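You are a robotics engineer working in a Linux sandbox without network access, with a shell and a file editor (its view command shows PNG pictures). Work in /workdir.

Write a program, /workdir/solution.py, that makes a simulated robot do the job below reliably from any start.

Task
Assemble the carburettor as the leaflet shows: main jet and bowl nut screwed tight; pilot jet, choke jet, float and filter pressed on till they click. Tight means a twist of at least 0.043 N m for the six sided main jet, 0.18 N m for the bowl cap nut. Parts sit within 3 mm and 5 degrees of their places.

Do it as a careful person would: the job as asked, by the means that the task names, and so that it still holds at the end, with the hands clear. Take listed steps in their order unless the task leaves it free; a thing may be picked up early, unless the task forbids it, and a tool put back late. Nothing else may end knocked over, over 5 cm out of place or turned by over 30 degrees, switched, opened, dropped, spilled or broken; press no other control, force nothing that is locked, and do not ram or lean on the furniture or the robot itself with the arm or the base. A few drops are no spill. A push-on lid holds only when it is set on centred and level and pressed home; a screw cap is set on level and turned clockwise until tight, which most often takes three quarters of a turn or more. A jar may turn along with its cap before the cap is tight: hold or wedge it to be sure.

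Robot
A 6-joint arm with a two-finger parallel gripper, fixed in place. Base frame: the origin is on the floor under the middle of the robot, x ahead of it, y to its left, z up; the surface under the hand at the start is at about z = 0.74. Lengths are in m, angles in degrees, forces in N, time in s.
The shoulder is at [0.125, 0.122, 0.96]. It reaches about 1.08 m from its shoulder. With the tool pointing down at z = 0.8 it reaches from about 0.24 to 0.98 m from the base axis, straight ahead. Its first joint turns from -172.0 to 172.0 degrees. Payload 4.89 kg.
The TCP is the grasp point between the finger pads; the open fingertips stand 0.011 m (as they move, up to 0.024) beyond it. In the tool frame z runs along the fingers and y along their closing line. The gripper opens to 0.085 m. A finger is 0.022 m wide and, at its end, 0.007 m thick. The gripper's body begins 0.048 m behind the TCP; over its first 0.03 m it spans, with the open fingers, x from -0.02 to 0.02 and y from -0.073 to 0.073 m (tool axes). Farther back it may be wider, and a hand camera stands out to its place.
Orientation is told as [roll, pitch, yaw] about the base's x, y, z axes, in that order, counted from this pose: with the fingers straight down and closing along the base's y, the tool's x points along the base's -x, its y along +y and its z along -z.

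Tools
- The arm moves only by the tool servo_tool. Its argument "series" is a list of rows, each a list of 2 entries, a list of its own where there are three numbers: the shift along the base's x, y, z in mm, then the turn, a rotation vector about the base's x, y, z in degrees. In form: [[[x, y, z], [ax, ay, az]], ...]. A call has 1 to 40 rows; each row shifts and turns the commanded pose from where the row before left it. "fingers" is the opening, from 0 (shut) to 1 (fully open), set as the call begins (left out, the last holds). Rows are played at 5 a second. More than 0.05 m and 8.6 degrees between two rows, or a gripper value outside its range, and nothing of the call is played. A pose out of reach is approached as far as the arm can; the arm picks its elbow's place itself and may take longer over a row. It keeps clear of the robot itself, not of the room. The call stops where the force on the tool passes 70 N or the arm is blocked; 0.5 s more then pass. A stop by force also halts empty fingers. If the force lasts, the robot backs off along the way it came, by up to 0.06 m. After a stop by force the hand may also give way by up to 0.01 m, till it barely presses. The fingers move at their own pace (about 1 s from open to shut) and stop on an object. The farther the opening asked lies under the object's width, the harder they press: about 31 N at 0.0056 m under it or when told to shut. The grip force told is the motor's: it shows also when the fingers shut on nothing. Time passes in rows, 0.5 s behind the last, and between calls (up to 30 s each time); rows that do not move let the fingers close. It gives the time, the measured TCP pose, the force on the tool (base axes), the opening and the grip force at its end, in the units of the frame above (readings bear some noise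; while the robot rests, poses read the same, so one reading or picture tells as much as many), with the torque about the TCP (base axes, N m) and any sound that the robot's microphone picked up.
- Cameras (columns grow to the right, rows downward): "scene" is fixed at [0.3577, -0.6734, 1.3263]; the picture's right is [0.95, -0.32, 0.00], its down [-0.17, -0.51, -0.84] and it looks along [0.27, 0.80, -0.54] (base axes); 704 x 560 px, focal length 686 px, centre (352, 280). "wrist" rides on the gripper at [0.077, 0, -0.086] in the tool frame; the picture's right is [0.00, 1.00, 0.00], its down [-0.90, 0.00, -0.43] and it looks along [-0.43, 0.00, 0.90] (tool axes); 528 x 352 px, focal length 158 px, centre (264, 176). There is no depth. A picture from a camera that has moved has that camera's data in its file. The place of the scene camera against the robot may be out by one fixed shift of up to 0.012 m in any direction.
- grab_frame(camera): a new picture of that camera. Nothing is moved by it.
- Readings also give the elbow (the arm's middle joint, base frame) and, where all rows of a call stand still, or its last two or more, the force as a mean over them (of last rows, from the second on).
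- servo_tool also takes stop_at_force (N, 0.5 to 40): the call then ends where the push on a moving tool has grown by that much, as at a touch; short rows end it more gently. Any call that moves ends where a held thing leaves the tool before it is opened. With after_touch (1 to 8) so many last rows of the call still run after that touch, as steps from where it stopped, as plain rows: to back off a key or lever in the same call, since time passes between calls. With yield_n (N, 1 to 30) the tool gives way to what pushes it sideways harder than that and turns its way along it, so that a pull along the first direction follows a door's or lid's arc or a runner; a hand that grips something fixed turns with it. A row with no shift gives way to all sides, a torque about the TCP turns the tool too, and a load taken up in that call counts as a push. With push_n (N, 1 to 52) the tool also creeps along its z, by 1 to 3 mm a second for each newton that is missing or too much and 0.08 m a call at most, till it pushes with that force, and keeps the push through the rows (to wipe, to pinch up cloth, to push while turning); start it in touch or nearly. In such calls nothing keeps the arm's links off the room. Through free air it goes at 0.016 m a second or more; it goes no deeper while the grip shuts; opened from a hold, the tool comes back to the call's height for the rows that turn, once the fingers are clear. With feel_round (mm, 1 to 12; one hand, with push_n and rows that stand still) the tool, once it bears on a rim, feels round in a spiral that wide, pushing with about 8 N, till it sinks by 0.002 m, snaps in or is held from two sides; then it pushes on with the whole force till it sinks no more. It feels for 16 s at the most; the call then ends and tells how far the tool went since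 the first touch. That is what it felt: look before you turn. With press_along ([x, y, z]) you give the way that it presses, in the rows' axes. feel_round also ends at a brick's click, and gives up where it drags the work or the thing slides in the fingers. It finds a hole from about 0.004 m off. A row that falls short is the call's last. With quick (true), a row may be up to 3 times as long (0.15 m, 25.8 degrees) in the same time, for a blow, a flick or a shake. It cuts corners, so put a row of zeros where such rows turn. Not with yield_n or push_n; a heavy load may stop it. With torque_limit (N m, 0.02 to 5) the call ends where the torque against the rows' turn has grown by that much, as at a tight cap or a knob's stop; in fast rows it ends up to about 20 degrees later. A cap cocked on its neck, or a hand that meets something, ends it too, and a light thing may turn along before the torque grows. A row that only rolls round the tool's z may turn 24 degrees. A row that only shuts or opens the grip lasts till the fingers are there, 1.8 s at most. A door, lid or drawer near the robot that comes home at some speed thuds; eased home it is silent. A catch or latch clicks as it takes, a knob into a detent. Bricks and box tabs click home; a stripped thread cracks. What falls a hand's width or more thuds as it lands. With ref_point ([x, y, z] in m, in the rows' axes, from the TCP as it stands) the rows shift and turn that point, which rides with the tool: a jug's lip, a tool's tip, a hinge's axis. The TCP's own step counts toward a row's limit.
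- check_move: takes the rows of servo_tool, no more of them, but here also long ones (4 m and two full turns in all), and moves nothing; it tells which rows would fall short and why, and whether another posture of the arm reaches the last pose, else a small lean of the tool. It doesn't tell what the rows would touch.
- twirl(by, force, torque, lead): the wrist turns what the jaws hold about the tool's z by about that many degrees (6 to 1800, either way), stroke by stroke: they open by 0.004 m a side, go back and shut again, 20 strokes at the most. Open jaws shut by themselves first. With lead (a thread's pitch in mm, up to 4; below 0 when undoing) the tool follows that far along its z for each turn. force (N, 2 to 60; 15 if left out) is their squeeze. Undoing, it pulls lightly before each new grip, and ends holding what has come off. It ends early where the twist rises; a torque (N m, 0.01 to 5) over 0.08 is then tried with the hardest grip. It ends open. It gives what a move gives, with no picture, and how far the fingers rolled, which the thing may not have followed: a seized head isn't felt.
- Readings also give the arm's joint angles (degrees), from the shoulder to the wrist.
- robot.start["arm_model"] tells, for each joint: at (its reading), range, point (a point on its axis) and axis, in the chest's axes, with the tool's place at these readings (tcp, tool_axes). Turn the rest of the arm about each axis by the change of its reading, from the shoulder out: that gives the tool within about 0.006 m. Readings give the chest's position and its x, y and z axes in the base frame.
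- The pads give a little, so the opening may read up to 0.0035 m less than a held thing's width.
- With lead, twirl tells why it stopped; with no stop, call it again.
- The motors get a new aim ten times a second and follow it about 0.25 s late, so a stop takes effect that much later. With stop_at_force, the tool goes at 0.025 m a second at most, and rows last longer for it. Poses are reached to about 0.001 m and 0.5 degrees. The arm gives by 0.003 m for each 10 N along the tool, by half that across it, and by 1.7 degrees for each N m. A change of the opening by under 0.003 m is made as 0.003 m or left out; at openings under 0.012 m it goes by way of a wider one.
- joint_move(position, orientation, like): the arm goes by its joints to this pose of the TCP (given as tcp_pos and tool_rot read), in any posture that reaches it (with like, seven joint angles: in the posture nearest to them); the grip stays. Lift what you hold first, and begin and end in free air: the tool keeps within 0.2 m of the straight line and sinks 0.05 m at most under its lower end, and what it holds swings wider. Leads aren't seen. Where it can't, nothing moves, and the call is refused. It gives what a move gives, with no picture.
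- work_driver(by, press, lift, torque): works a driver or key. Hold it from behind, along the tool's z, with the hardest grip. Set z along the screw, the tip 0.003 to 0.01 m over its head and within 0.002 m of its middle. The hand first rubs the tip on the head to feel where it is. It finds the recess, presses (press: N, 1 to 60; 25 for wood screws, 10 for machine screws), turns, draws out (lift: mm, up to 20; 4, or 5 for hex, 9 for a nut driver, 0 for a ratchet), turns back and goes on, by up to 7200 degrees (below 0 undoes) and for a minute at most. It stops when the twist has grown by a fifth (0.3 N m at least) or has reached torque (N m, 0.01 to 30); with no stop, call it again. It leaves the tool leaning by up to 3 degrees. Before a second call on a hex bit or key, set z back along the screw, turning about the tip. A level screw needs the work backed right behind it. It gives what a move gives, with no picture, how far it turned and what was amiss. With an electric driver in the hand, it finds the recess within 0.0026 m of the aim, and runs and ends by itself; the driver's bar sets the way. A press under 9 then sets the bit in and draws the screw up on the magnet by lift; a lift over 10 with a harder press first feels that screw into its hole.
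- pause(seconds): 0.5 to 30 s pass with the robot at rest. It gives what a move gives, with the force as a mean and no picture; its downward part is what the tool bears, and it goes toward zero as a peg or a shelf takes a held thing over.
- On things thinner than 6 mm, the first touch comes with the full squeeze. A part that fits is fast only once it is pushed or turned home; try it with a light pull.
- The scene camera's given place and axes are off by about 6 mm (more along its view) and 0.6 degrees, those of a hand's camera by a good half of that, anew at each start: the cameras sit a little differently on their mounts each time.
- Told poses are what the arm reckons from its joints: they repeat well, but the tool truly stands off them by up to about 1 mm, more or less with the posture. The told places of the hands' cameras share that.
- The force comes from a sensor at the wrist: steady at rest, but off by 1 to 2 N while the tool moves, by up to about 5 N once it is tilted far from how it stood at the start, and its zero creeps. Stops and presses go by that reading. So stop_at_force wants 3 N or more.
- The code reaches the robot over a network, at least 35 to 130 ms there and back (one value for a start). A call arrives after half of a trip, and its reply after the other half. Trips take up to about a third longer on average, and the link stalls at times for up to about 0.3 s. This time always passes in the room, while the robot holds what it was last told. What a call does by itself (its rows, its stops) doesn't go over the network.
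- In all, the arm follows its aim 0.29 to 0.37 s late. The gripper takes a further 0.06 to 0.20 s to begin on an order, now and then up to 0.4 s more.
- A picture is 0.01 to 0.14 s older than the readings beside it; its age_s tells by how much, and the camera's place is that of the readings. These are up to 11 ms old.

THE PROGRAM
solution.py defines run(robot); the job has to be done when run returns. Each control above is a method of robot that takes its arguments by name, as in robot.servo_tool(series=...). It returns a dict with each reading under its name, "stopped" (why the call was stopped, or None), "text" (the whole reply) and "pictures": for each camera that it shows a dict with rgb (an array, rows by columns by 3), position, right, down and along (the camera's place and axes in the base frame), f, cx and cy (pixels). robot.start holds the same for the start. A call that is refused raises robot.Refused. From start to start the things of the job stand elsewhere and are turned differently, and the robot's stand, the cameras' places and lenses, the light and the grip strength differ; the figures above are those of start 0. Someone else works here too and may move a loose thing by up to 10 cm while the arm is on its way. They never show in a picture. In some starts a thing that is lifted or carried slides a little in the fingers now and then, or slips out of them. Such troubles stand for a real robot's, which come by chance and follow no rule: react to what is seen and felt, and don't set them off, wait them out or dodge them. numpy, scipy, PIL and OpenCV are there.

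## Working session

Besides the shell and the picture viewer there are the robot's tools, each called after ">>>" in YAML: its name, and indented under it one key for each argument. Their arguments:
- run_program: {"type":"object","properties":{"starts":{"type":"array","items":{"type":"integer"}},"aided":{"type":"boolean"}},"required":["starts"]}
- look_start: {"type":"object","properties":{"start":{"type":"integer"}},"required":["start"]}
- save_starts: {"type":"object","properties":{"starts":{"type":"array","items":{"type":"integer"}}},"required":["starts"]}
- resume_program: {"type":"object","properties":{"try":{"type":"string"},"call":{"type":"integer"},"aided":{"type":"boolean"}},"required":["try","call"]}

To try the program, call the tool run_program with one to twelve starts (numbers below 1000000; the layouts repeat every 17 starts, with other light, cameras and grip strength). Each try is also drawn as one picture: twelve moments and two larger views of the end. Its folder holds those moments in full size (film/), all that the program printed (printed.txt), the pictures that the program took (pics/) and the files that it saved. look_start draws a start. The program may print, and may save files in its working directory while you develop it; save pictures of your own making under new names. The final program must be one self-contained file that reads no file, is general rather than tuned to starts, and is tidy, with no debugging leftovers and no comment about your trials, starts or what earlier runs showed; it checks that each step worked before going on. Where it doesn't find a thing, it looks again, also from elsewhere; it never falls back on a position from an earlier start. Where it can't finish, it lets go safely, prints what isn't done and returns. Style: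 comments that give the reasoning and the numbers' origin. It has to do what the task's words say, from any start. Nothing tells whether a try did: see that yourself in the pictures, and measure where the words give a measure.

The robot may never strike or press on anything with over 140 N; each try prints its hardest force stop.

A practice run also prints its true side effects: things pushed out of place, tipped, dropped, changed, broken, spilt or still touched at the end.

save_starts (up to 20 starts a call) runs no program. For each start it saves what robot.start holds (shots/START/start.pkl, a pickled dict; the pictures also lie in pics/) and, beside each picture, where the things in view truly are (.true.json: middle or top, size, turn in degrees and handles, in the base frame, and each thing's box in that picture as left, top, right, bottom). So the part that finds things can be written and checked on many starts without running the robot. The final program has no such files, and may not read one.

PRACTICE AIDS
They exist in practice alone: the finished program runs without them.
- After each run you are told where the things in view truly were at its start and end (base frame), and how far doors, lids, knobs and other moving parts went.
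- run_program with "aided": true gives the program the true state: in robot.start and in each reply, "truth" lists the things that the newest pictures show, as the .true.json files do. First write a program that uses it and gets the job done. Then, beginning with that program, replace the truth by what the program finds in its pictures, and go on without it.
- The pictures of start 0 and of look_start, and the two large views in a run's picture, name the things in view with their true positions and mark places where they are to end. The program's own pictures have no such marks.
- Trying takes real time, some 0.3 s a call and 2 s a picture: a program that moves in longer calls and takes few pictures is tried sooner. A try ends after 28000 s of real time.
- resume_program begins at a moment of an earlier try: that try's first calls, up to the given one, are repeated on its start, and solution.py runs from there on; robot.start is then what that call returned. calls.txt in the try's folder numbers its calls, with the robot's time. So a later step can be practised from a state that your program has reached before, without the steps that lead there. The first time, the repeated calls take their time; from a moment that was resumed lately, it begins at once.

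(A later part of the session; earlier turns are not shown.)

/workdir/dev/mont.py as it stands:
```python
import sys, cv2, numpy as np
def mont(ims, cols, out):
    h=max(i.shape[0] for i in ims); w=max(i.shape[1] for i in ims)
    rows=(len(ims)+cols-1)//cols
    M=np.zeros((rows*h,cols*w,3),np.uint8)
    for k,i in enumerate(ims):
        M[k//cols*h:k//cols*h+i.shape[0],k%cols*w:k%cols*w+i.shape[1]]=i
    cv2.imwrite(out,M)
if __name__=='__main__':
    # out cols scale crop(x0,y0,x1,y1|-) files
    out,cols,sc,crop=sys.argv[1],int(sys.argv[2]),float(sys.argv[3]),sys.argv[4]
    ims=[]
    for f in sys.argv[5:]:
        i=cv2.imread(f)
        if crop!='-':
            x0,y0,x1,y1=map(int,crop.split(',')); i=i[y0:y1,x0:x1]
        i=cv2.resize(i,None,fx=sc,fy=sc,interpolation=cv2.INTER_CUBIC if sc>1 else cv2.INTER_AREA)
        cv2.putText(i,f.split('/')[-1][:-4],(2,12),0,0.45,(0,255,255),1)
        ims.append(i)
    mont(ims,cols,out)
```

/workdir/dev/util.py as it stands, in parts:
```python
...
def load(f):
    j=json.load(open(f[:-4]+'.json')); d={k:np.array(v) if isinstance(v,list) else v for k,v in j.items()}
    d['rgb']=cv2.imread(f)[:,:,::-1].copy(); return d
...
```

```bash
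cd /workdir && cat src/g_world.py src/h_plan.py
```

```text
# ---------------------------------------------------------------------------
# Looking round and getting about.
# ---------------------------------------------------------------------------

TABLE = 740.0      # as told; measured anew from the body
CONVINCING = 0.36  # a thing that is there has a likeness of 0.4 to 0.8, anything else under 0.3
BOARDS = ('fuse block', 'jet block', 'peg block', 'ribbed board')
ALIKE = ('pilot jet', 'main jet')


def aimed(target, yaw, lean, distance):
    """The tool pose whose camera has the target in the middle of its picture, from this distance."""
    camera, along = np.array([77.0, 0, -86]), np.array([-0.43, 0, 0.9])
    return shift(*target) @ turn(z=yaw) @ turn(y=lean) @ DOWN @ shift(*-camera - distance * along)


class World:
    """Where the things are believed to be, and the looks and moves that keep that up to date."""

    def __init__(self, arm):
        self.arm, self.camera = arm, Camera()
        self.table, self.bench = TABLE, None
        self.poses = {}
        self.fitted = set()

    @property
    def body(self):
        return self.poses['body']

    def others(self, *without):
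        return [(SHAPES[name], pose) for name, pose in self.poses.items() if name not in without]

    def room(self, *without):
        return Room(self.arm, self.table, {name: T for name, T in self.poses.items() if name not in without})

    def foot(self, name, pose=None):
        """The point of the table under a thing's middle."""
        return np.r_[apply(self.poses[name] if pose is None else pose, SHAPES[name].middle)[:2], self.table]

    def look(self):
        picture = self.arm.robot.grab_frame(camera='wrist')['pictures']['wrist']
        return View(picture, self.camera, (self.arm.pose, self.arm.width))

    def travel(self, goal, load=None):
        """Up, across and down to the goal, no higher than it takes to keep 8 mm from everything."""
        arm, room = self.arm, self.room()
        opening = max(arm.opening, arm.width)
        middle = shift(*(arm.aim[:3, 3] + goal[:3, 3]) / 2) @ turn(z=heading(goal[:3, 3])) @ DOWN
        for stops in ((arm.aim, goal), (arm.aim, middle, goal)):
            for height in self.table + np.array([0, 60, 90, 130, 170, 220, 280, 340]):
                way = [raised(T, max(height - T[2, 3], 0)) for T in stops]
                poses = way[:1] + [T for A, B in zip(way, way[1:]) for T in arm.between(A, B, 15)]
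                if all(room(T, opening, load) >= 8 for T in poses[::-1]):
                    # The arm lags behind its aim, so each corner is given twice, lest it be cut.
                    corners = [T for T in way if min(norm((T - U)[:3, 3]) for U in (arm.aim, goal)) > 1]
                    stopped = arm.move(*[T for T in corners for _ in range(2)], goal, rest=2)
                    if stopped:
                        raise Trouble('on the way: ' + stopped)
                    return
        raise Trouble('there is no free way for the hand')

    def look_from(self, poses):
        """Pictures from those of the poses that leave room, raised if need be."""
        views, room = [], self.room()
        self.arm.opening = FULL_OPENING
        for pose in poses:
            for T in (raised(pose, height) for height in (0, 30, 70)):
                if room(T, FULL_OPENING) >= 10:
                    self.travel(T)
                    views.append(self.look())
                    break
        return views

    def find_body(self):
        """Finds the body, the leaflets, and how the wrist camera truly sits."""
        def best(view, centre, reach):
            # The body looks much the same from behind, but it is set up to face the robot.
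            found = [(score, T) for score, T in find([view], 'body', centre, reach) if T[:2, 0] @ T[:2, 3] > 0]
            return found[0][1] if found and found[0][0] > 0.25 else None

        def overview(T):
            # At 320 mm the fingertips pass over the leaflets, which are 265 mm tall.
            high = raised(self.arm.aim, max(self.table + 320 - self.arm.aim[2, 3], 0))
            self.arm.move(high, T @ shift(z=320) @ DOWN, rest=2)
            return self.look()

        def guesses():
            yield best(View(self.arm.robot.start['pictures']['scene'], Camera()), np.array([600, 0, TABLE]), 700)
            for swing in (0, -40, 40, -80, 80):
                place = turn(z=swing) @ shift(620, 0, TABLE)
                yield best(overview(place), place[:3, 3], 350)

        for guess in guesses():
            view = None if guess is None else overview(guess)
            body = view and best(view, guess[:3, 3], 80)
            if body is not None:
                self.poses = {'body': body}
                self.find_leaflets([view])
                # Views that differ in yaw and lean tell the camera's place apart from the body's.
                views = self.look_from(body @ aimed((0, 0, 85), yaw, lean, 190) for yaw, lean in
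                                       ((-90, 0), (-60, -25), (0, 20), (0, -20), (60, -25), (90, 0)))
                body = refine(views, SHAPES['body'], body, (4, 4, 1, 0, 0, 2), (10, 6, 3, 2, 1), calibrate=True)
                body = refine(views, SHAPES['body'], body, (2, 2, 2, 0, 0, 1), (1, 0, 0, 0), calibrate=True)
                if len(views) > 3 and likeness(views, SHAPES['body'], body) > CONVINCING:
                    self.poses['body'], self.table = body, body[2, 3]
                    return [view] + views
                self.camera.correction = np.eye(4)
        raise Trouble('the carburettor body was not found')

    def find_leaflets(self, views):
        poses = sorted(find_leaflets(views, self.body), key=lambda T: norm((T - self.body)[:3, 3]))
        self.poses.update(zip(('leaflet', 'other leaflet'), poses))

    def sweep(self, yaw=0):
        """Pictures of the whole bench from about 240 mm up: 1.5 mm a pixel, which shows the needle."""
        front = [shift(-100, y, 165) @ turn(z=yaw) for y in (300, 100, -100, -300)]
        back = [shift(60, y, 160) @ turn(y=-15) @ turn(z=yaw) for y in (-300, -100, 100, 300)]
        return self.look_from(self.body @ T @ DOWN for T in front + back)

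    def survey(self):
        """Finds all things, the large ones first, as they hide and mimic the small ones."""
        close = self.find_body()
        wide = self.sweep()
        self.find_leaflets(wide + close[:1])
        self.bench = find_bench(wide + close[:1], self.body)
        self.take_stock(wide + close, ('fuse block', 'jet block', 'bowl', 'peg block', 'gasket', 'ribbed board',
                                       'float', 'filter', 'washer', 'nut', 'choke jet', 'tube', *ALIKE, 'needle'), 1)
        missing = [name for name in PARTS if name not in self.poses]
        if missing:
            self.take_stock(self.sweep(70), missing)
        # The jet block's rib hardly shows, but the washer lies on it.
        if 'jet block' in self.poses and 'washer' in self.poses:
            if apply(inv(self.poses['jet block']), self.foot('washer'))[0] < 0:
                self.poses['jet block'] = self.poses['jet block'] @ turn(z=180)

    def take_stock(self, views, names, rests=None, centre=None, reach=480):
        """Looks for these things in the views and notes those that are found."""
        centre = self.body[:3, 3] if centre is None else centre
        found = {}
        for name in names:
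            # The gasket lies over its board without hiding it.
            others = self.others(*names[names.index(name):], *found, *(('gasket',) * (name == 'ribbed board')))
            candidates = [c for c in find(views, name, centre, reach, others, self.bench, 10, rests)
                          if c[0] > CONVINCING]
            if name in ALIKE and set(ALIKE) <= set(names):
                found[name] = candidates
                if len(found) == 2:
                    self.share_out(found)
                    found = {}
            elif candidates:
                self.poses[name] = candidates[0][1]

    def share_out(self, found):
        """The two brass jets look alike: each gets the place that suits the pair best."""
        (one, ones), (other, others) = found.items()
        pairs = [(a + b, A, B) for a, A in ones + [(0, None)] for b, B in others + [(0, None)]
                 if A is None or B is None or norm(self.foot(one, A) - self.foot(other, B)) > 8]
        _, A, B = max(pairs, key=lambda pair: pair[0])
        self.poses.update({name: T for name, T in ((one, A), (other, B)) if T is not None})

    def look_closely(self, point, name, distances=(150, 185, 230, 290)):
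        """Two pictures of a place on the table, from near and from different sides."""
        room, others, views = self.room(), self.others(name), []
        target = point + (0, 0, BLOTS[name][2])
        rim = target + rod(min(SHAPES[name].radius, 20), 0, 0, sides=6)[:6]
        for _ in range(2):
            swing, roll = self.arm.posture(self.arm.aim)[:2]
            turns = sorted(range(-150, 151, 30), key=lambda r: abs(r - np.clip(roll, -100, 100)))
            for T in (aimed(target, swing - r, lean, distance)
                      for distance in distances for lean in (0, -15, 15) for r in turns):
                eye = apply(T, (77, 0, -86))
                if (all(norm(eye - view.eye) > 0.5 * distances[0] for view in views)
                        and room.from_above(T, FULL_OPENING, 10) >= 10 and not hidden(rim, eye, others).any()):
                    views += self.look_from([T])
                    break
        return views

    def recognise(self, name, point):
        """Looks closely whether the part is at this place. Returns the views if it is."""
        views = self.look_closely(point, name)
        reach = SHAPES[name].radius + 12
        rivals = [n for n in ALIKE if n != name and n not in self.fitted] if name in ALIKE else []
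        rivals_here = [n for n in rivals if n in self.poses and norm(self.foot(n) - point) < 7]
        found = find(views, name, point, reach, self.others(name, *rivals_here), self.bench, 3) if views else []
        print('  see', name, [round(f[0], 2) for f in found[:4]])  # DEV
        if not found or found[0][0] < CONVINCING:
            return None
        score, pose = found[0]
        for rival in rivals:
            better = find(views, rival, self.foot(name, pose), 6, self.others(name, rival), self.bench, 1)
            print('  rival', [round(f[0], 2) for f in better[:2]])  # DEV
            if better and better[0][0] > score + 0.02:
                if rival in self.poses and not rivals_here:
                    self.poses[name] = self.poses[rival]
                self.poses[rival] = better[0][1]
                return None
        self.poses[name] = pose
        return views

    def locate(self, name, last_seen=None):
        """Finds a part for grasping: where it was, else round there, else anywhere on the bench."""
        for stage in range(5):
            if stage >= 2 or stage == 1 and last_seen is not None:
                loose = [name] + [n for n in ALIKE if name in ALIKE and n != name and n not in self.fitted]
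                self.poses.pop(name, None)
                if stage <= 2 and last_seen is not None:
                    views = self.look_closely(last_seen, name, (220, 290) if stage == 1 else (290, 350))
                    self.take_stock(views, [name], None, last_seen, 130 * stage)
                else:
                    self.take_stock(self.sweep(70 * (stage % 3 - 1)), loose)
            for _ in range(2):
                if name in self.poses:
                    point = self.foot(name)
                    last_seen = point if last_seen is None else last_seen
                    views = self.recognise(name, point)
                    if views:
                        self.check_neighbours(views, name)
                        return views
                    if norm(self.foot(name) - point) < 1:
                        del self.poses[name]
        raise Trouble('it was not found on the bench')

    def check_neighbours(self, views, name):
        """Someone may have moved a thing: those that these views show to be gone are looked for anew."""
        for other in [n for n in self.poses if n in PARTS + BOARDS and n != name and n not in self.fitted]:
            shape, pose, point = SHAPES[other], self.poses[other], self.foot(other)
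            near = [view for view in best_views(views, point + (0, 0, 10), self.others(other))
                    if view.lookup(view.open, apply(pose, shape.corners)).all()]
            if near and norm(point - self.foot(name)) < 220:
                if (likeness(near, shape, pose, self.others(other)) or 1) < 0.12:
                    print('  gone?', other)  # DEV
                    self.take_stock(views + self.look_closely(point, other, (250, 320)), [other], None, point, 130)


# ---------------------------------------------------------------------------
# How each part is held and where it goes.
# ---------------------------------------------------------------------------

def grasps(width, z, x=0.0, tilt=0.0, along=0.0, spin=0.0):
    """A grasp with the camera on either side, as (tool pose in the part's frame, width).

    The fingers close along the part's y, after a spin about its axis. They come from its top,
    or tilted from there toward its x. The point `along` mm from the middle of the pads' tip
    edge is at (x, z) of the part.
    """
    G = turn(z=spin) @ shift(x, 0, z) @ turn(y=tilt) @ shift(-along, 0, fingertip(width)) @ DOWN
    return [(G, width), (G @ turn(z=180), width)]


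def lying_grasps(width, z, depth):
    """Grasps of a lying part round the point z of its axis, reaching `depth` below the axis.

    The tilted ones take it in the corner of the pads, so that the same tilt the other way
    stands it upright. The others only serve to lay it elsewhere.
    """
    found = []
    for tilt in (45, 38, 52, 32, 62):
        slope = np.tan(np.radians(tilt))
        found += grasps(width, z + np.clip(depth * (slope - 1 / slope) / 2, -4, 4), -depth, tilt, -11)
    for along in (0, -7, 7):
        found += grasps(width, z, -min(depth, 7), 90, along)
    return found + grasps(width, z, -depth, 135, 11)


class Fit:
    """A part's place in the body's frame and how to get it there.

    seat   its pose when it's home
    turn   the step in which it may be turned about its axis there (360: one way only)
    entry  from this far above its seat on it can touch the body
    inside at this far above its seat it's past the rim, and may be let go
    push   the force that takes it past the rim (N)
    """

    def __init__(self, seat, turn, entry, inside, push, grasps):
        self.seat, self.turn, self.entry, self.inside, self.push, self.grasps = seat, turn, entry, inside, push, grasps


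FITS = {
    'choke jet': Fit(shift(-21, -13, 84.8), 15, 8.2, 4, 12, lying_grasps(9.8, 15, 4.4)),
    'pilot jet': Fit(shift(-21, 13, 84.7), 15, 8, 4, 12, lying_grasps(7.8, 15, 3.4)),
    'needle': Fit(shift(16, 0, 84), 15, 8, 5, 5,
                  grasps(5, 10, along=-5) + grasps(5, 10, along=-7.5) + lying_grasps(5, 12.5, 2.1)),
    'tube': Fit(shift(0, 0, 92.6), 15, 25.4, 14, 6, grasps(11, 26.8) + lying_grasps(11, 29, 5)),
    'main jet': Fit(shift(0, 0, 119.9), 15, 4.7, 5.5, 5, lying_grasps(10.3, 9.5, 4)),
    'float': Fit(shift(6.9, 0, 88.2) @ turn(z=-90), 360, 6, 4.2, 5, grasps(44.6, 4, -5.35, spin=90)),
    'gasket': Fit(shift(0, 0, 80) @ turn(z=90), 180, 4, 1.5, 3,
                  grasps(68, -3) + grasps(68, -0.2) + grasps(60.2, -3, spin=90) + grasps(60.2, -0.2, spin=90)),
    'bowl': Fit(shift(0, 0, 81.5) @ turn(z=90), 180, 52, 1.2, 8,
                grasps(58.2, 12, spin=90) + grasps(66.4, 12) + grasps(58.2, 20, spin=90) + grasps(66.4, 20)),
    'washer': Fit(shift(0, 0, 112.5), 15, 20, 4.2, 4, grasps(24.2, -3) + grasps(24.2, -0.2)),
    'nut': Fit(shift(0, 0, 114.5), 15, 18, 4.2, 6, grasps(22, 6, spin=90) + grasps(22, 12, spin=90)
               + grasps(25.4, 17, -9, 45, -11) + grasps(25.4, 6, -9, 135, 11)),
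    'filter': Fit(shift(26.1, -50.5, 74), 15, 11.5, 3, 12, lying_grasps(22, 29, 9.5)),
}
# The steps in which a part looks the same to the fingers when turned about its axis.
SAME_AFTER = {'main jet': 60, 'nut': 60, 'float': 360, 'gasket': 180, 'bowl': 180}


def turns(step):
    return [turn(z=angle) for angle in range(0, 360, step)]


def usable(T):
    """The fingers close level, and the hand leans less than the 63 degrees at which it meets the table."""
    return abs(T[2, 1]) < 0.2 and -T[2, 2] > 0.45


def ways_to_pick(name, pose, G, width, room):
    """[(room, part pose, opening), ...] for a grasp, the best first. The poses differ by the part's symmetry."""
    ways = []
    for P in (pose @ S for S in turns(SAME_AFTER.get(name, 15))):
        T = P @ G
        if usable(T):
            for spare in (10, 6):
                # The fingers want 1.5 mm beside the part, which counts as room too.
                least = min(room.from_above(T, width + spare, 0.5, table=False), spare / 2 - 0.5)
                ways.append((least - 0.003 * abs(room.arm.posture(T)[1]), P, width + spare))
                if least > 2.5:
                    break
    return sorted(ways, key=lambda way: -way[0])


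def ways_to_fit(name, body, G, width, room):
    """[(room, seat pose, height over the seat at which to let go), ...] for a grasp, the best first."""
    fit, ways = FITS[name], []
    for S in (body @ fit.seat @ S for S in turns(fit.turn)):
        T = S @ G
        if usable(T):
            for height in (0, 0.4 * fit.inside, 0.75 * fit.inside):
                least = min(room.from_above(raised(T, height), width + 5, -1), 4)
                ways.append((least - 0.004 * abs(room.arm.posture(T)[1]) - 0.3 * height / fit.inside, S, height))
                if least > 1.5 or least < -8:
                    break
    return sorted(ways, key=lambda way: -way[0])
```

```bash
cd /workdir && cat dev/x0.py | head -220; cat dev/lib.py
```

```text
# ---- experiment helpers (start 0 poses)
BODY=shift(700.0,-39.5,740.1)@turn(z=.14)
def lying(x,y,r,yaw): return shift(x,y,740+r)@turn(z=yaw)@turn(y=-90)
def stand(x,y,yaw=0,z=740): return shift(x,y,z)@turn(z=yaw)
P={'choke jet':lying(600.56,-24.55,4.9,-139),'pilot jet':lying(661.6,-164.3,3.9,-39),'main jet':lying(722.26,133.46,4.46,-11.6),'filter':lying(604.56,-87.0,11,-137),
 'tube':stand(758.24,-98.56),'needle':stand(620.13,-171.08),'nut':stand(725.58,-173.03,-139.1),'washer':stand(637.31,97.82,0,757.1),'gasket':stand(638.44,-254.37,-113.2,754),'bowl':stand(546.92,-54.91,2.07),'float':stand(739.83,241.96,52.9)}
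def up(T,d): return shift(z=d)@T
def at(T,z):
    T=T.copy(); T[2,3]=z; return T
def say(a,tag,ref=None,G=None):
    r=a.reply; s='%-8s t%.0f w%.1f g%.0f F%s T%s'%(tag,r['time'],a.width,r['grasp_force'],np.round(a.force,1),np.round(r['ft_torque'],3))
    if ref is not None:
        D=inv(ref)@a.pose@(inv(G) if G is not None else np.eye(4)); s+=' d%s r%s'%(D[:3,3].round(1),rotvec(D).round(1))
    known={'time','tcp_pos','tool_rot','contact_force','ft_torque','gripper_width','grasp_force','joint angles','elbow','chest position','chest axes','text','pictures','truth','arm_model',"joints allow a turn about the tool's z of"}
    s+=' '+str({k:(v[:45] if isinstance(v,str) else v) for k,v in r.items() if k not in known and v is not None and k!='mean force' and not k.startswith('stopped in')}).replace('{}','')
    print(s)
def hop(a,T,z=900):
    a.move(at(a.aim,max(z,a.aim[2,3])),at(T,max(z,T[2,3])),T,rest=2)
def snap(a,cam='wrist'): return a.robot.grab_frame(camera=cam)
def corner_grasp(s,depth,w,cam):
    """tool pose in the part frame (x = up when lying); pad corner at z=s, `depth` below the axis"""
    z=np.array([-1,0,-1])/2**.5; x=cam*np.array([1,0,-1])/2**.5
    G=np.eye(4); G[:3,:3]=np.column_stack([x,np.cross(z,x),z])
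    G[:3,3]=np.array([-depth,0,s])-z*fingertip(w)+11*cam*x
    return G
def top_grasp(ztip,w,yaw=0,x=0): return turn(z=yaw)@shift(x,0,ztip+fingertip(w))@DOWN
def world0(a):
    w=World(a); w.table=740.; w.poses=dict(P); w.poses.update({'body':BODY,'jet block':stand(614,144,-92),'ribbed board':stand(638,-254,-113),'peg block':stand(740,-310,-90),'fuse block':stand(650,-470,-90),'leaflet':stand(807,53,-1)})
    return w
def settle(a,T,n=2):
    for i in range(n):
        a.aim=a.pose
        e=T[:3,3]-a.pose[:3,3]
        if np.abs(e).max()<0.55 and norm(rotvec(T@inv(a.pose)))<0.5: break
        a.move(T,rest=2)
def mkarm(robot):
    if 'arm_model' not in robot.start:
        import pickle
        s=pickle.load(open('/workdir/shots/0/start.pkl','rb')); robot.start['arm_model']=s['arm_model']
    a=Arm(robot); a.opening=a.width if robot.start['grasp_force']<5 else 0
    return a
def pick(a,w,n,G,wd,extra=8,z=900,sq=0):
    T=P[n]@G; a.opening=min(wd+extra,85); hop(a,up(T,8),z); settle(a,up(T,8))
    a.move(T,stop_at_force=4); a.grip(sq); say(a,n[:6]+'G',P[n],G)
    G2=inv(P[n])@a.pose; G2[:3,3]-=G2[:3,1]*(G2[:3,1]@(G2[:3,3]-G[:3,3])); G2[:3,:3]=G[:3,:3]
    a.move(up(T,40)); w.poses.pop(n)
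    return G2
def best(w,cands,wd,without=()):
    room=w.obstacles(without); sc=[room(T,wd,table=False) for T in cands]; k=int(np.argmax(sc)); print('best',k,round(sc[k],1)); return k
def press(a,w,n,S,top,F):
    c=[S@top_grasp(top-1,0,y,0) for y in range(0,360,15)]
    k=best(w,c,0,[n]); T=up(c[k],1)
    a.opening=0; hop(a,up(T,6),900); settle(a,up(T,6))
    a.move(up(T,-5),stop_at_force=4); say(a,'touch',T)
    for f in F:
        a.servo([STILL]*8,push_n=f); say(a,'push%d'%f,T)
    a.aim=a.pose; a.move(up(T,30))
def feel(a,S,G,F=12,r=3):
    a.servo([STILL]*3,push_n=F,feel_round=r,press_along=[0,0,-1]); a.aim=a.pose; say(a,'feel',S,G)
def place(a,w,n,S,G,wd,depth,F=10,hover=4,z=920,off=(0,0)):
    T=shift(*off,0)@S@G
    hop(a,up(T,depth+hover),z); settle(a,up(T,depth+hover)); say(a,'over',S,G); snap(a)
    a.move(up(T,-1),stop_at_force=F); say(a,'in',S,G); snap(a)
    return T
import glob,json,pickle,sys,time
for f in sorted(glob.glob('/workdir/src/[a-y]_*.py')): exec(compile(open(f).read(),f,'exec'))
np.set_printoptions(linewidth=200,precision=2,suppress=True)
sys.path.insert(0,'/workdir/dev')
from mont import mont
def pic(f):
    j=json.load(open(f[:-4]+'.json')); j['rgb']=cv2.imread(f)[:,:,::-1].copy(); return j
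class FakeRobot:
    def __init__(s,i): s.start=pickle.load(open(f'/workdir/shots/{i}/start.pkl','rb'))
def truth(i):
    th={}
    for c in ('scene','wrist'):
        th.update({t['name']:t for t in json.load(open(f'/workdir/shots/{i}/pics/000_{c}.true.json'))['things']})
    return th
def overlay(v,items,S=4,pad=10,size=None,whole=False):
    U=[]
    for sh,T in items:
        idx=sh.seen_edges(apply(inv(T),v.eye)); q=apply(inv(v.pose)@T,sh.points[idx]); U.append(v.pixels(q[q[:,2]>20]))
    uv=np.vstack(U)
    if len(uv)==0: return np.zeros((10,10,3),np.uint8)
    lo=np.clip(uv.min(0)-pad,0,None).astype(int); hi=np.minimum(uv.max(0)+pad,v.size).astype(int)
    if whole: lo=np.zeros(2,int); hi=v.size
    if (hi-lo).min()<2: return np.zeros((10,10,3),np.uint8)
    if size: S=size/max(hi-lo)
    im=cv2.resize(v.rgb[lo[1]:hi[1],lo[0]:hi[0],::-1],None,fx=S,fy=S,interpolation=cv2.INTER_CUBIC)
    for p in (uv-lo+0.5)*S-0.5:
        if np.abs(p).max()<1e4: cv2.circle(im,tuple(int(x) for x in np.round(p)),0,(0,255,0),-1)
    return im
PAL={'red':(0,0,255),'orange':(0,140,255),'wood':(30,70,110),'brass':(0,255,255),'green':(0,255,0),'grey':(150,150,150),'black':(120,0,120),'bench':(120,60,0)}
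def classes(v):
    M=np.dstack([v.colours[k] for k in PAL]); im=np.array(list(PAL.values()),np.uint8)[M.argmax(2)]; im[M.max(2)<110]=0
    im[v.open==0]//=3
    return im
NAMES={'float needle':'needle','emulsion tube':'tube','bowl gasket':'gasket','drilled float bowl':'bowl','fibre washer':'washer','six sided main jet':'main jet','twin float':'float','bowl cap nut':'nut','fuel filter':'filter','carburettor leaflet':'leaflet','slotted block':'fuse block'}
def survey(i):
    d=pickle.load(open(glob.glob(f'/workdir/runs/02[678]_start{i}/survey.pkl')[0],'rb'))
    cam,sc=Camera(),Camera(); V={}
    for tag,p,h in d['log']: V.setdefault(tag,[]).append(View(p,sc if tag=='scene' else cam,h))
    th=truth(i)
    for tr in d.get('truth',[]):
        for t in (tr['things'] if isinstance(tr,dict) else tr or []): th[t['name']]=t
    return V,d['B'],{NAMES.get(k,k):t for k,t in th.items()}
def calibrated(i):
    V,B,th=survey(i); B,c=pickle.load(open('/workdir/dev/cal.pkl','rb'))[i]; V['cal'][0].camera.correction=c
    return V,B,th
def tpose(th,n):
    t=th[n]; c=np.array(t['centre'])*1000
    return shift(c[0],c[1],t['foot_top_z'][0]*1000)@turn(z=t['yaw'])
```

```bash
cd /workdir && cat dev/x1.py | head -80; cat dev/x2.py; ls runs; cat shots/0/*scene*.true.json | head -c 2500
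```

```text
def run(robot):
    a=mkarm(robot); w=world0(a); a.move(up(a.pose,50))
    for k in ('pilot jet','choke jet','tube','main jet','needle','float','gasket','washer'): w.poses.pop(k)
    w.poses['bowl']=BODY@shift(0,0,81.5)@turn(z=-90); w.poses['nut']=BODY@shift(0,0,114.5)
    n='filter'; c=[P[n]@shift(-6+fingertip(22),0,28)@turn(y=90)@turn(z=y)@DOWN for y in (0,180)]
    k=best(w,c,32,[n]); G=inv(P[n])@c[k]; G=pick(a,w,n,G,22,z=950)
    if a.width<10: return
    P[n]=lying(590,-110,11,-50); w.poses[n]=P[n]; T=P[n]@G; print(a.posture(T)[1])
    hop(a,up(T,5),920); a.move(up(T,-2),stop_at_force=3); say(a,'lay',P[n],G); a.grip(32); a.move(up(T,30)); snap(a)
    c=[corner_grasp(29,9.5,22,s) for s in (1,-1)]; k=best(w,[P[n]@g for g in c],32,[n])
    G=pick(a,w,n,c[k],22,z=820)
    c=[BODY@shift(26.1,-50.5,73)@turn(z=z) for z in range(150,330,15)]; S=c[best(w,[s@G for s in c],30)]; T=S@G
    hop(a,up(T,16),950); settle(a,up(T,16)); say(a,'over',S,G); snap(a)
    a.move(up(T,-2),stop_at_force=5,step=2); say(a,'in',S,G); snap(a)
    a.move(up(T,-10),stop_at_force=20,step=1); say(a,'in',S,G); snap(a)
    if not a.reply.get('heard'): a.move(up(T,-14),stop_at_force=32,step=1); say(a,'in',S,G); snap(a)
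    a.grip(30); a.move(up(T,50)); snap(a)

import pickle
def aimed(target, yaw, lean, distance):
    """tool pose whose camera looks at target from that distance"""
    R = turn(z=yaw) @ turn(y=lean) @ DOWN
    return shift(*target) @ R @ shift(-77 + 0.43 * distance, 0, 86 - 0.9 * distance)

def run(robot):
    a = Arm(robot); log = []; tr = []
    cam = Camera()
    scene = View(robot.start['pictures']['scene'], Camera())
    log.append(('scene', robot.start['pictures']['scene'], None))
    f = find([scene], 'body', np.array([600, 0, 740.]), 700)
    B = [P for s, P in f if P[:2, 0] @ P[:2, 3] > 0][0]
    def look(tag, T):
        a.move(T, rest=2)
        r = robot.grab_frame(camera='wrist'); p = r['pictures']['wrist']; tr.append(r.get('truth'))
        log.append((tag, p, (a.pose, a.width)))
        return View(p, cam, (a.pose, a.width))
    a.move(shift(z=max(1060 - a.pose[2, 3], 1)) @ a.pose)
    v = look('over', B @ shift(0, 0, 320) @ DOWN)
    f = find([v], 'body', B[:3, 3], 80)
    B = [P for s, P in f if P[:2, 0] @ P[:2, 3] > 0][0]
    look('over', B @ shift(0, -280, 320) @ DOWN)
    for x, ys in ((-80, (-300, -100, 100, 300)), (40, (300, 100, -100, -300))):
        for y in ys: look('low', B @ shift(x, y, 165) @ DOWN)
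    a.move(B @ shift(-30, -100, 200) @ DOWN)
    for yaw, lean, d in ((90, 0, 165), (60, -25, 175), (0, -20, 170), (0, 20, 175), (-60, -25, 175), (-90, 0, 165)):
        T = B @ aimed((0, 0, 85), yaw, lean, d + 20)
        look('cal', T)
    log.append(('scene', robot.grab_frame(camera='scene')['pictures']['scene'], None))
    pickle.dump(dict(log=log, truth=tr, B=B, start={k: v for k, v in robot.start.items() if k != 'pictures'}), open('survey.pkl', 'wb'))
002_start0
003_start0
004_start0
005_start0
006_start0
007_start0
007_start13
008_start0
009_start0
010_start0
011_start0
012_start0
013_start0
014_start0
015_start0
016_start0
017_start0
018_start0
019_start0
020_start0
021_start0
022_start0
023_start0
024_start0
025_start0
026_start1
026_start2
026_start3
027_start0
027_start10
027_start11
027_start12
027_start13
027_start14
027_start4
027_start5
027_start6
027_start7
027_start8
027_start9
028_start15
028_start16cat: 'shots/0/*scene*.true.json': No such file or directory
```

View /workdir/start0/pics/000_scene.png

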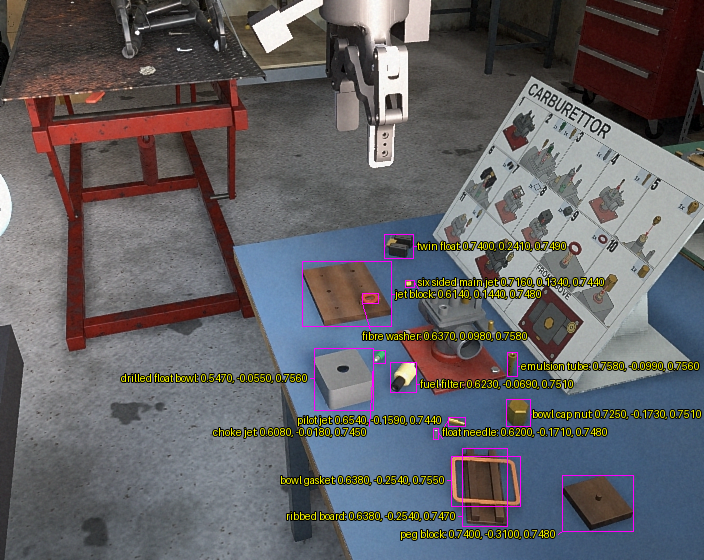

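```bash
cd /workdir && python3 -c "
import json
for t in json.load(open('shots/0/pics/000_scene.true.json'))['things']: print({k:v for k,v in t.items() if k!='box'})
" | cut -c1-260; cat dev/t13.py; cat runs/025_start0/printed.txt | head -20
```

```text
{'name': 'float needle', 'centre': [0.62, -0.171, 0.748], 'size': [0.005, 0.005, 0.016], 'yaw': 69.0, 'tilt': 0, 'foot_top_z': [0.74, 0.756]}
{'name': 'emulsion tube', 'centre': [0.758, -0.099, 0.756], 'size': [0.011, 0.011, 0.032], 'yaw': -44.0, 'tilt': 0, 'foot_top_z': [0.74, 0.772]}
{'name': 'bowl gasket', 'centre': [0.638, -0.254, 0.755], 'size': [0.06, 0.068, 0.002], 'yaw': -113.0, 'tilt': 0, 'foot_top_z': [0.754, 0.755]}
{'name': 'drilled float bowl', 'centre': [0.547, -0.055, 0.756], 'size': [0.058, 0.066, 0.031], 'yaw': 2.0, 'tilt': 0, 'foot_top_z': [0.74, 0.771]}
{'name': 'fibre washer', 'centre': [0.637, 0.098, 0.758], 'size': [0.024, 0.024, 0.002], 'yaw': -92.0, 'tilt': 0, 'foot_top_z': [0.757, 0.759]}
{'name': 'pilot jet', 'centre': [0.654, -0.159, 0.744], 'size': [0.008, 0.008, 0.019], 'yaw': -40.0, 'tilt': 90, 'foot_top_z': [0.74, 0.748]}
{'name': 'choke jet', 'centre': [0.608, -0.018, 0.745], 'size': [0.01, 0.01, 0.019], 'yaw': -142.0, 'tilt': 90, 'foot_top_z': [0.74, 0.75]}
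{'name': 'six sided main jet', 'centre': [0.716, 0.134, 0.744], 'size': [0.009, 0.01, 0.013], 'yaw': -11.0, 'tilt': 90, 'foot_top_z': [0.74, 0.749]}
{'name': 'twin float', 'centre': [0.74, 0.241, 0.749], 'size': [0.046, 0.04, 0.019], 'yaw': 53.0, 'tilt': 0, 'foot_top_z': [0.74, 0.759]}
{'name': 'bowl cap nut', 'centre': [0.725, -0.173, 0.751], 'size': [0.025, 0.022, 0.023], 'yaw': -139.0, 'tilt': 0, 'foot_top_z': [0.74, 0.763]}
{'name': 'fuel filter', 'centre': [0.623, -0.069, 0.751], 'size': [0.022, 0.022, 0.052], 'yaw': -137.0, 'tilt': 90, 'foot_top_z': [0.74, 0.762]}
{'name': 'ribbed board', 'centre': [0.638, -0.254, 0.747], 'size': [0.09, 0.04, 0.014], 'yaw': -113.0, 'tilt': 0, 'foot_top_z': [0.74, 0.754]}
{'name': 'jet block', 'centre': [0.614, 0.144, 0.748], 'size': [0.14, 0.1, 0.017], 'yaw': -92.0, 'tilt': 0, 'foot_top_z': [0.74, 0.757]}
{'name': 'peg block', 'centre': [0.74, -0.31, 0.748], 'size': [0.05, 0.05, 0.017], 'yaw': -90.0, 'tilt': 0, 'foot_top_z': [0.74, 0.757]}
from lib import *
a=Arm(FakeRobot(0))
for bx,by,lx in ((700,-40,110),(600,-140,170),(750,60,170)):
  B=shift(bx,by,740); poses={'body':B,'leaflet':B@shift(lx,50,0)}
  for n in PARTS:
    room=Room(a,740,poses); t=time.time(); s=''
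    for G,w in FITS[n].grasps:
        W=ways_to_fit(n,B,G,w,room)
        s+=' %.1f@%.0f(%d)'%(W[0][0],W[0][2],heading(-(inv(B)@W[0][1]@G)[:3,2]+1e-3*(inv(B)@W[0][1]@G)[:3,0])) if W else ' -'
    if bx!=750: print('%-9s %.1fs'%(n,time.time()-t),s.replace(' -'*8,''))
    poses[n]=B@FITS[n].seat
best 0 -10.9
filterG  t454 w21.8 g31 F[ 0.  -0.8 -0.2] T[0.13 0.   0.02] d[ 0.9 -0.6 -0.3] r[ 0.1 -0.1 -0. ] 
25.221873037018803
lay      t461 w21.8 g31 F[-0.2 -0.9  0.2] T[ 0.12 -0.03  0.02] d[ 0.  -0.2  0.2] r[-0.2 -0.3 -0.1] {'stopped': 'stopped in row 2: the force on the tool chang'}
best 0 15.0
filterG  t476 w21.5 g31 F[-0.6 -0.6 -0.5] T[-0.01 -0.09  0.17] d[ 0.6 -0.4 -0.1] r[-0.1 -0.   0.1] 
best 9 12.7
over     t484 w21.5 g30 F[ 0.8 -1.1 -0.6] T[0.23 0.11 0.04] d[-0.1 -0.2 16.1] r[-0.1 -0.3  0. ] 
in       t487 w21.5 g31 F[ 1.6 -1.   0.6] T[0.18 0.19 0.1 ] d[-0.2  0.   2.3] r[ 0.1  0.1 -0.1] {'stopped': 'stopped in row 11: the force on the tool chan'}
in       t490 w21.5 g31 F[ 1.3 -0.3  1. ] T[0.07 0.18 0.05] d[-0.7 -0.1  1.1] r[ 0.1  0.4 -0. ] {'stopped': 'stopped in row 12: the force on the tool chan', 'heard': 'snap'}
```

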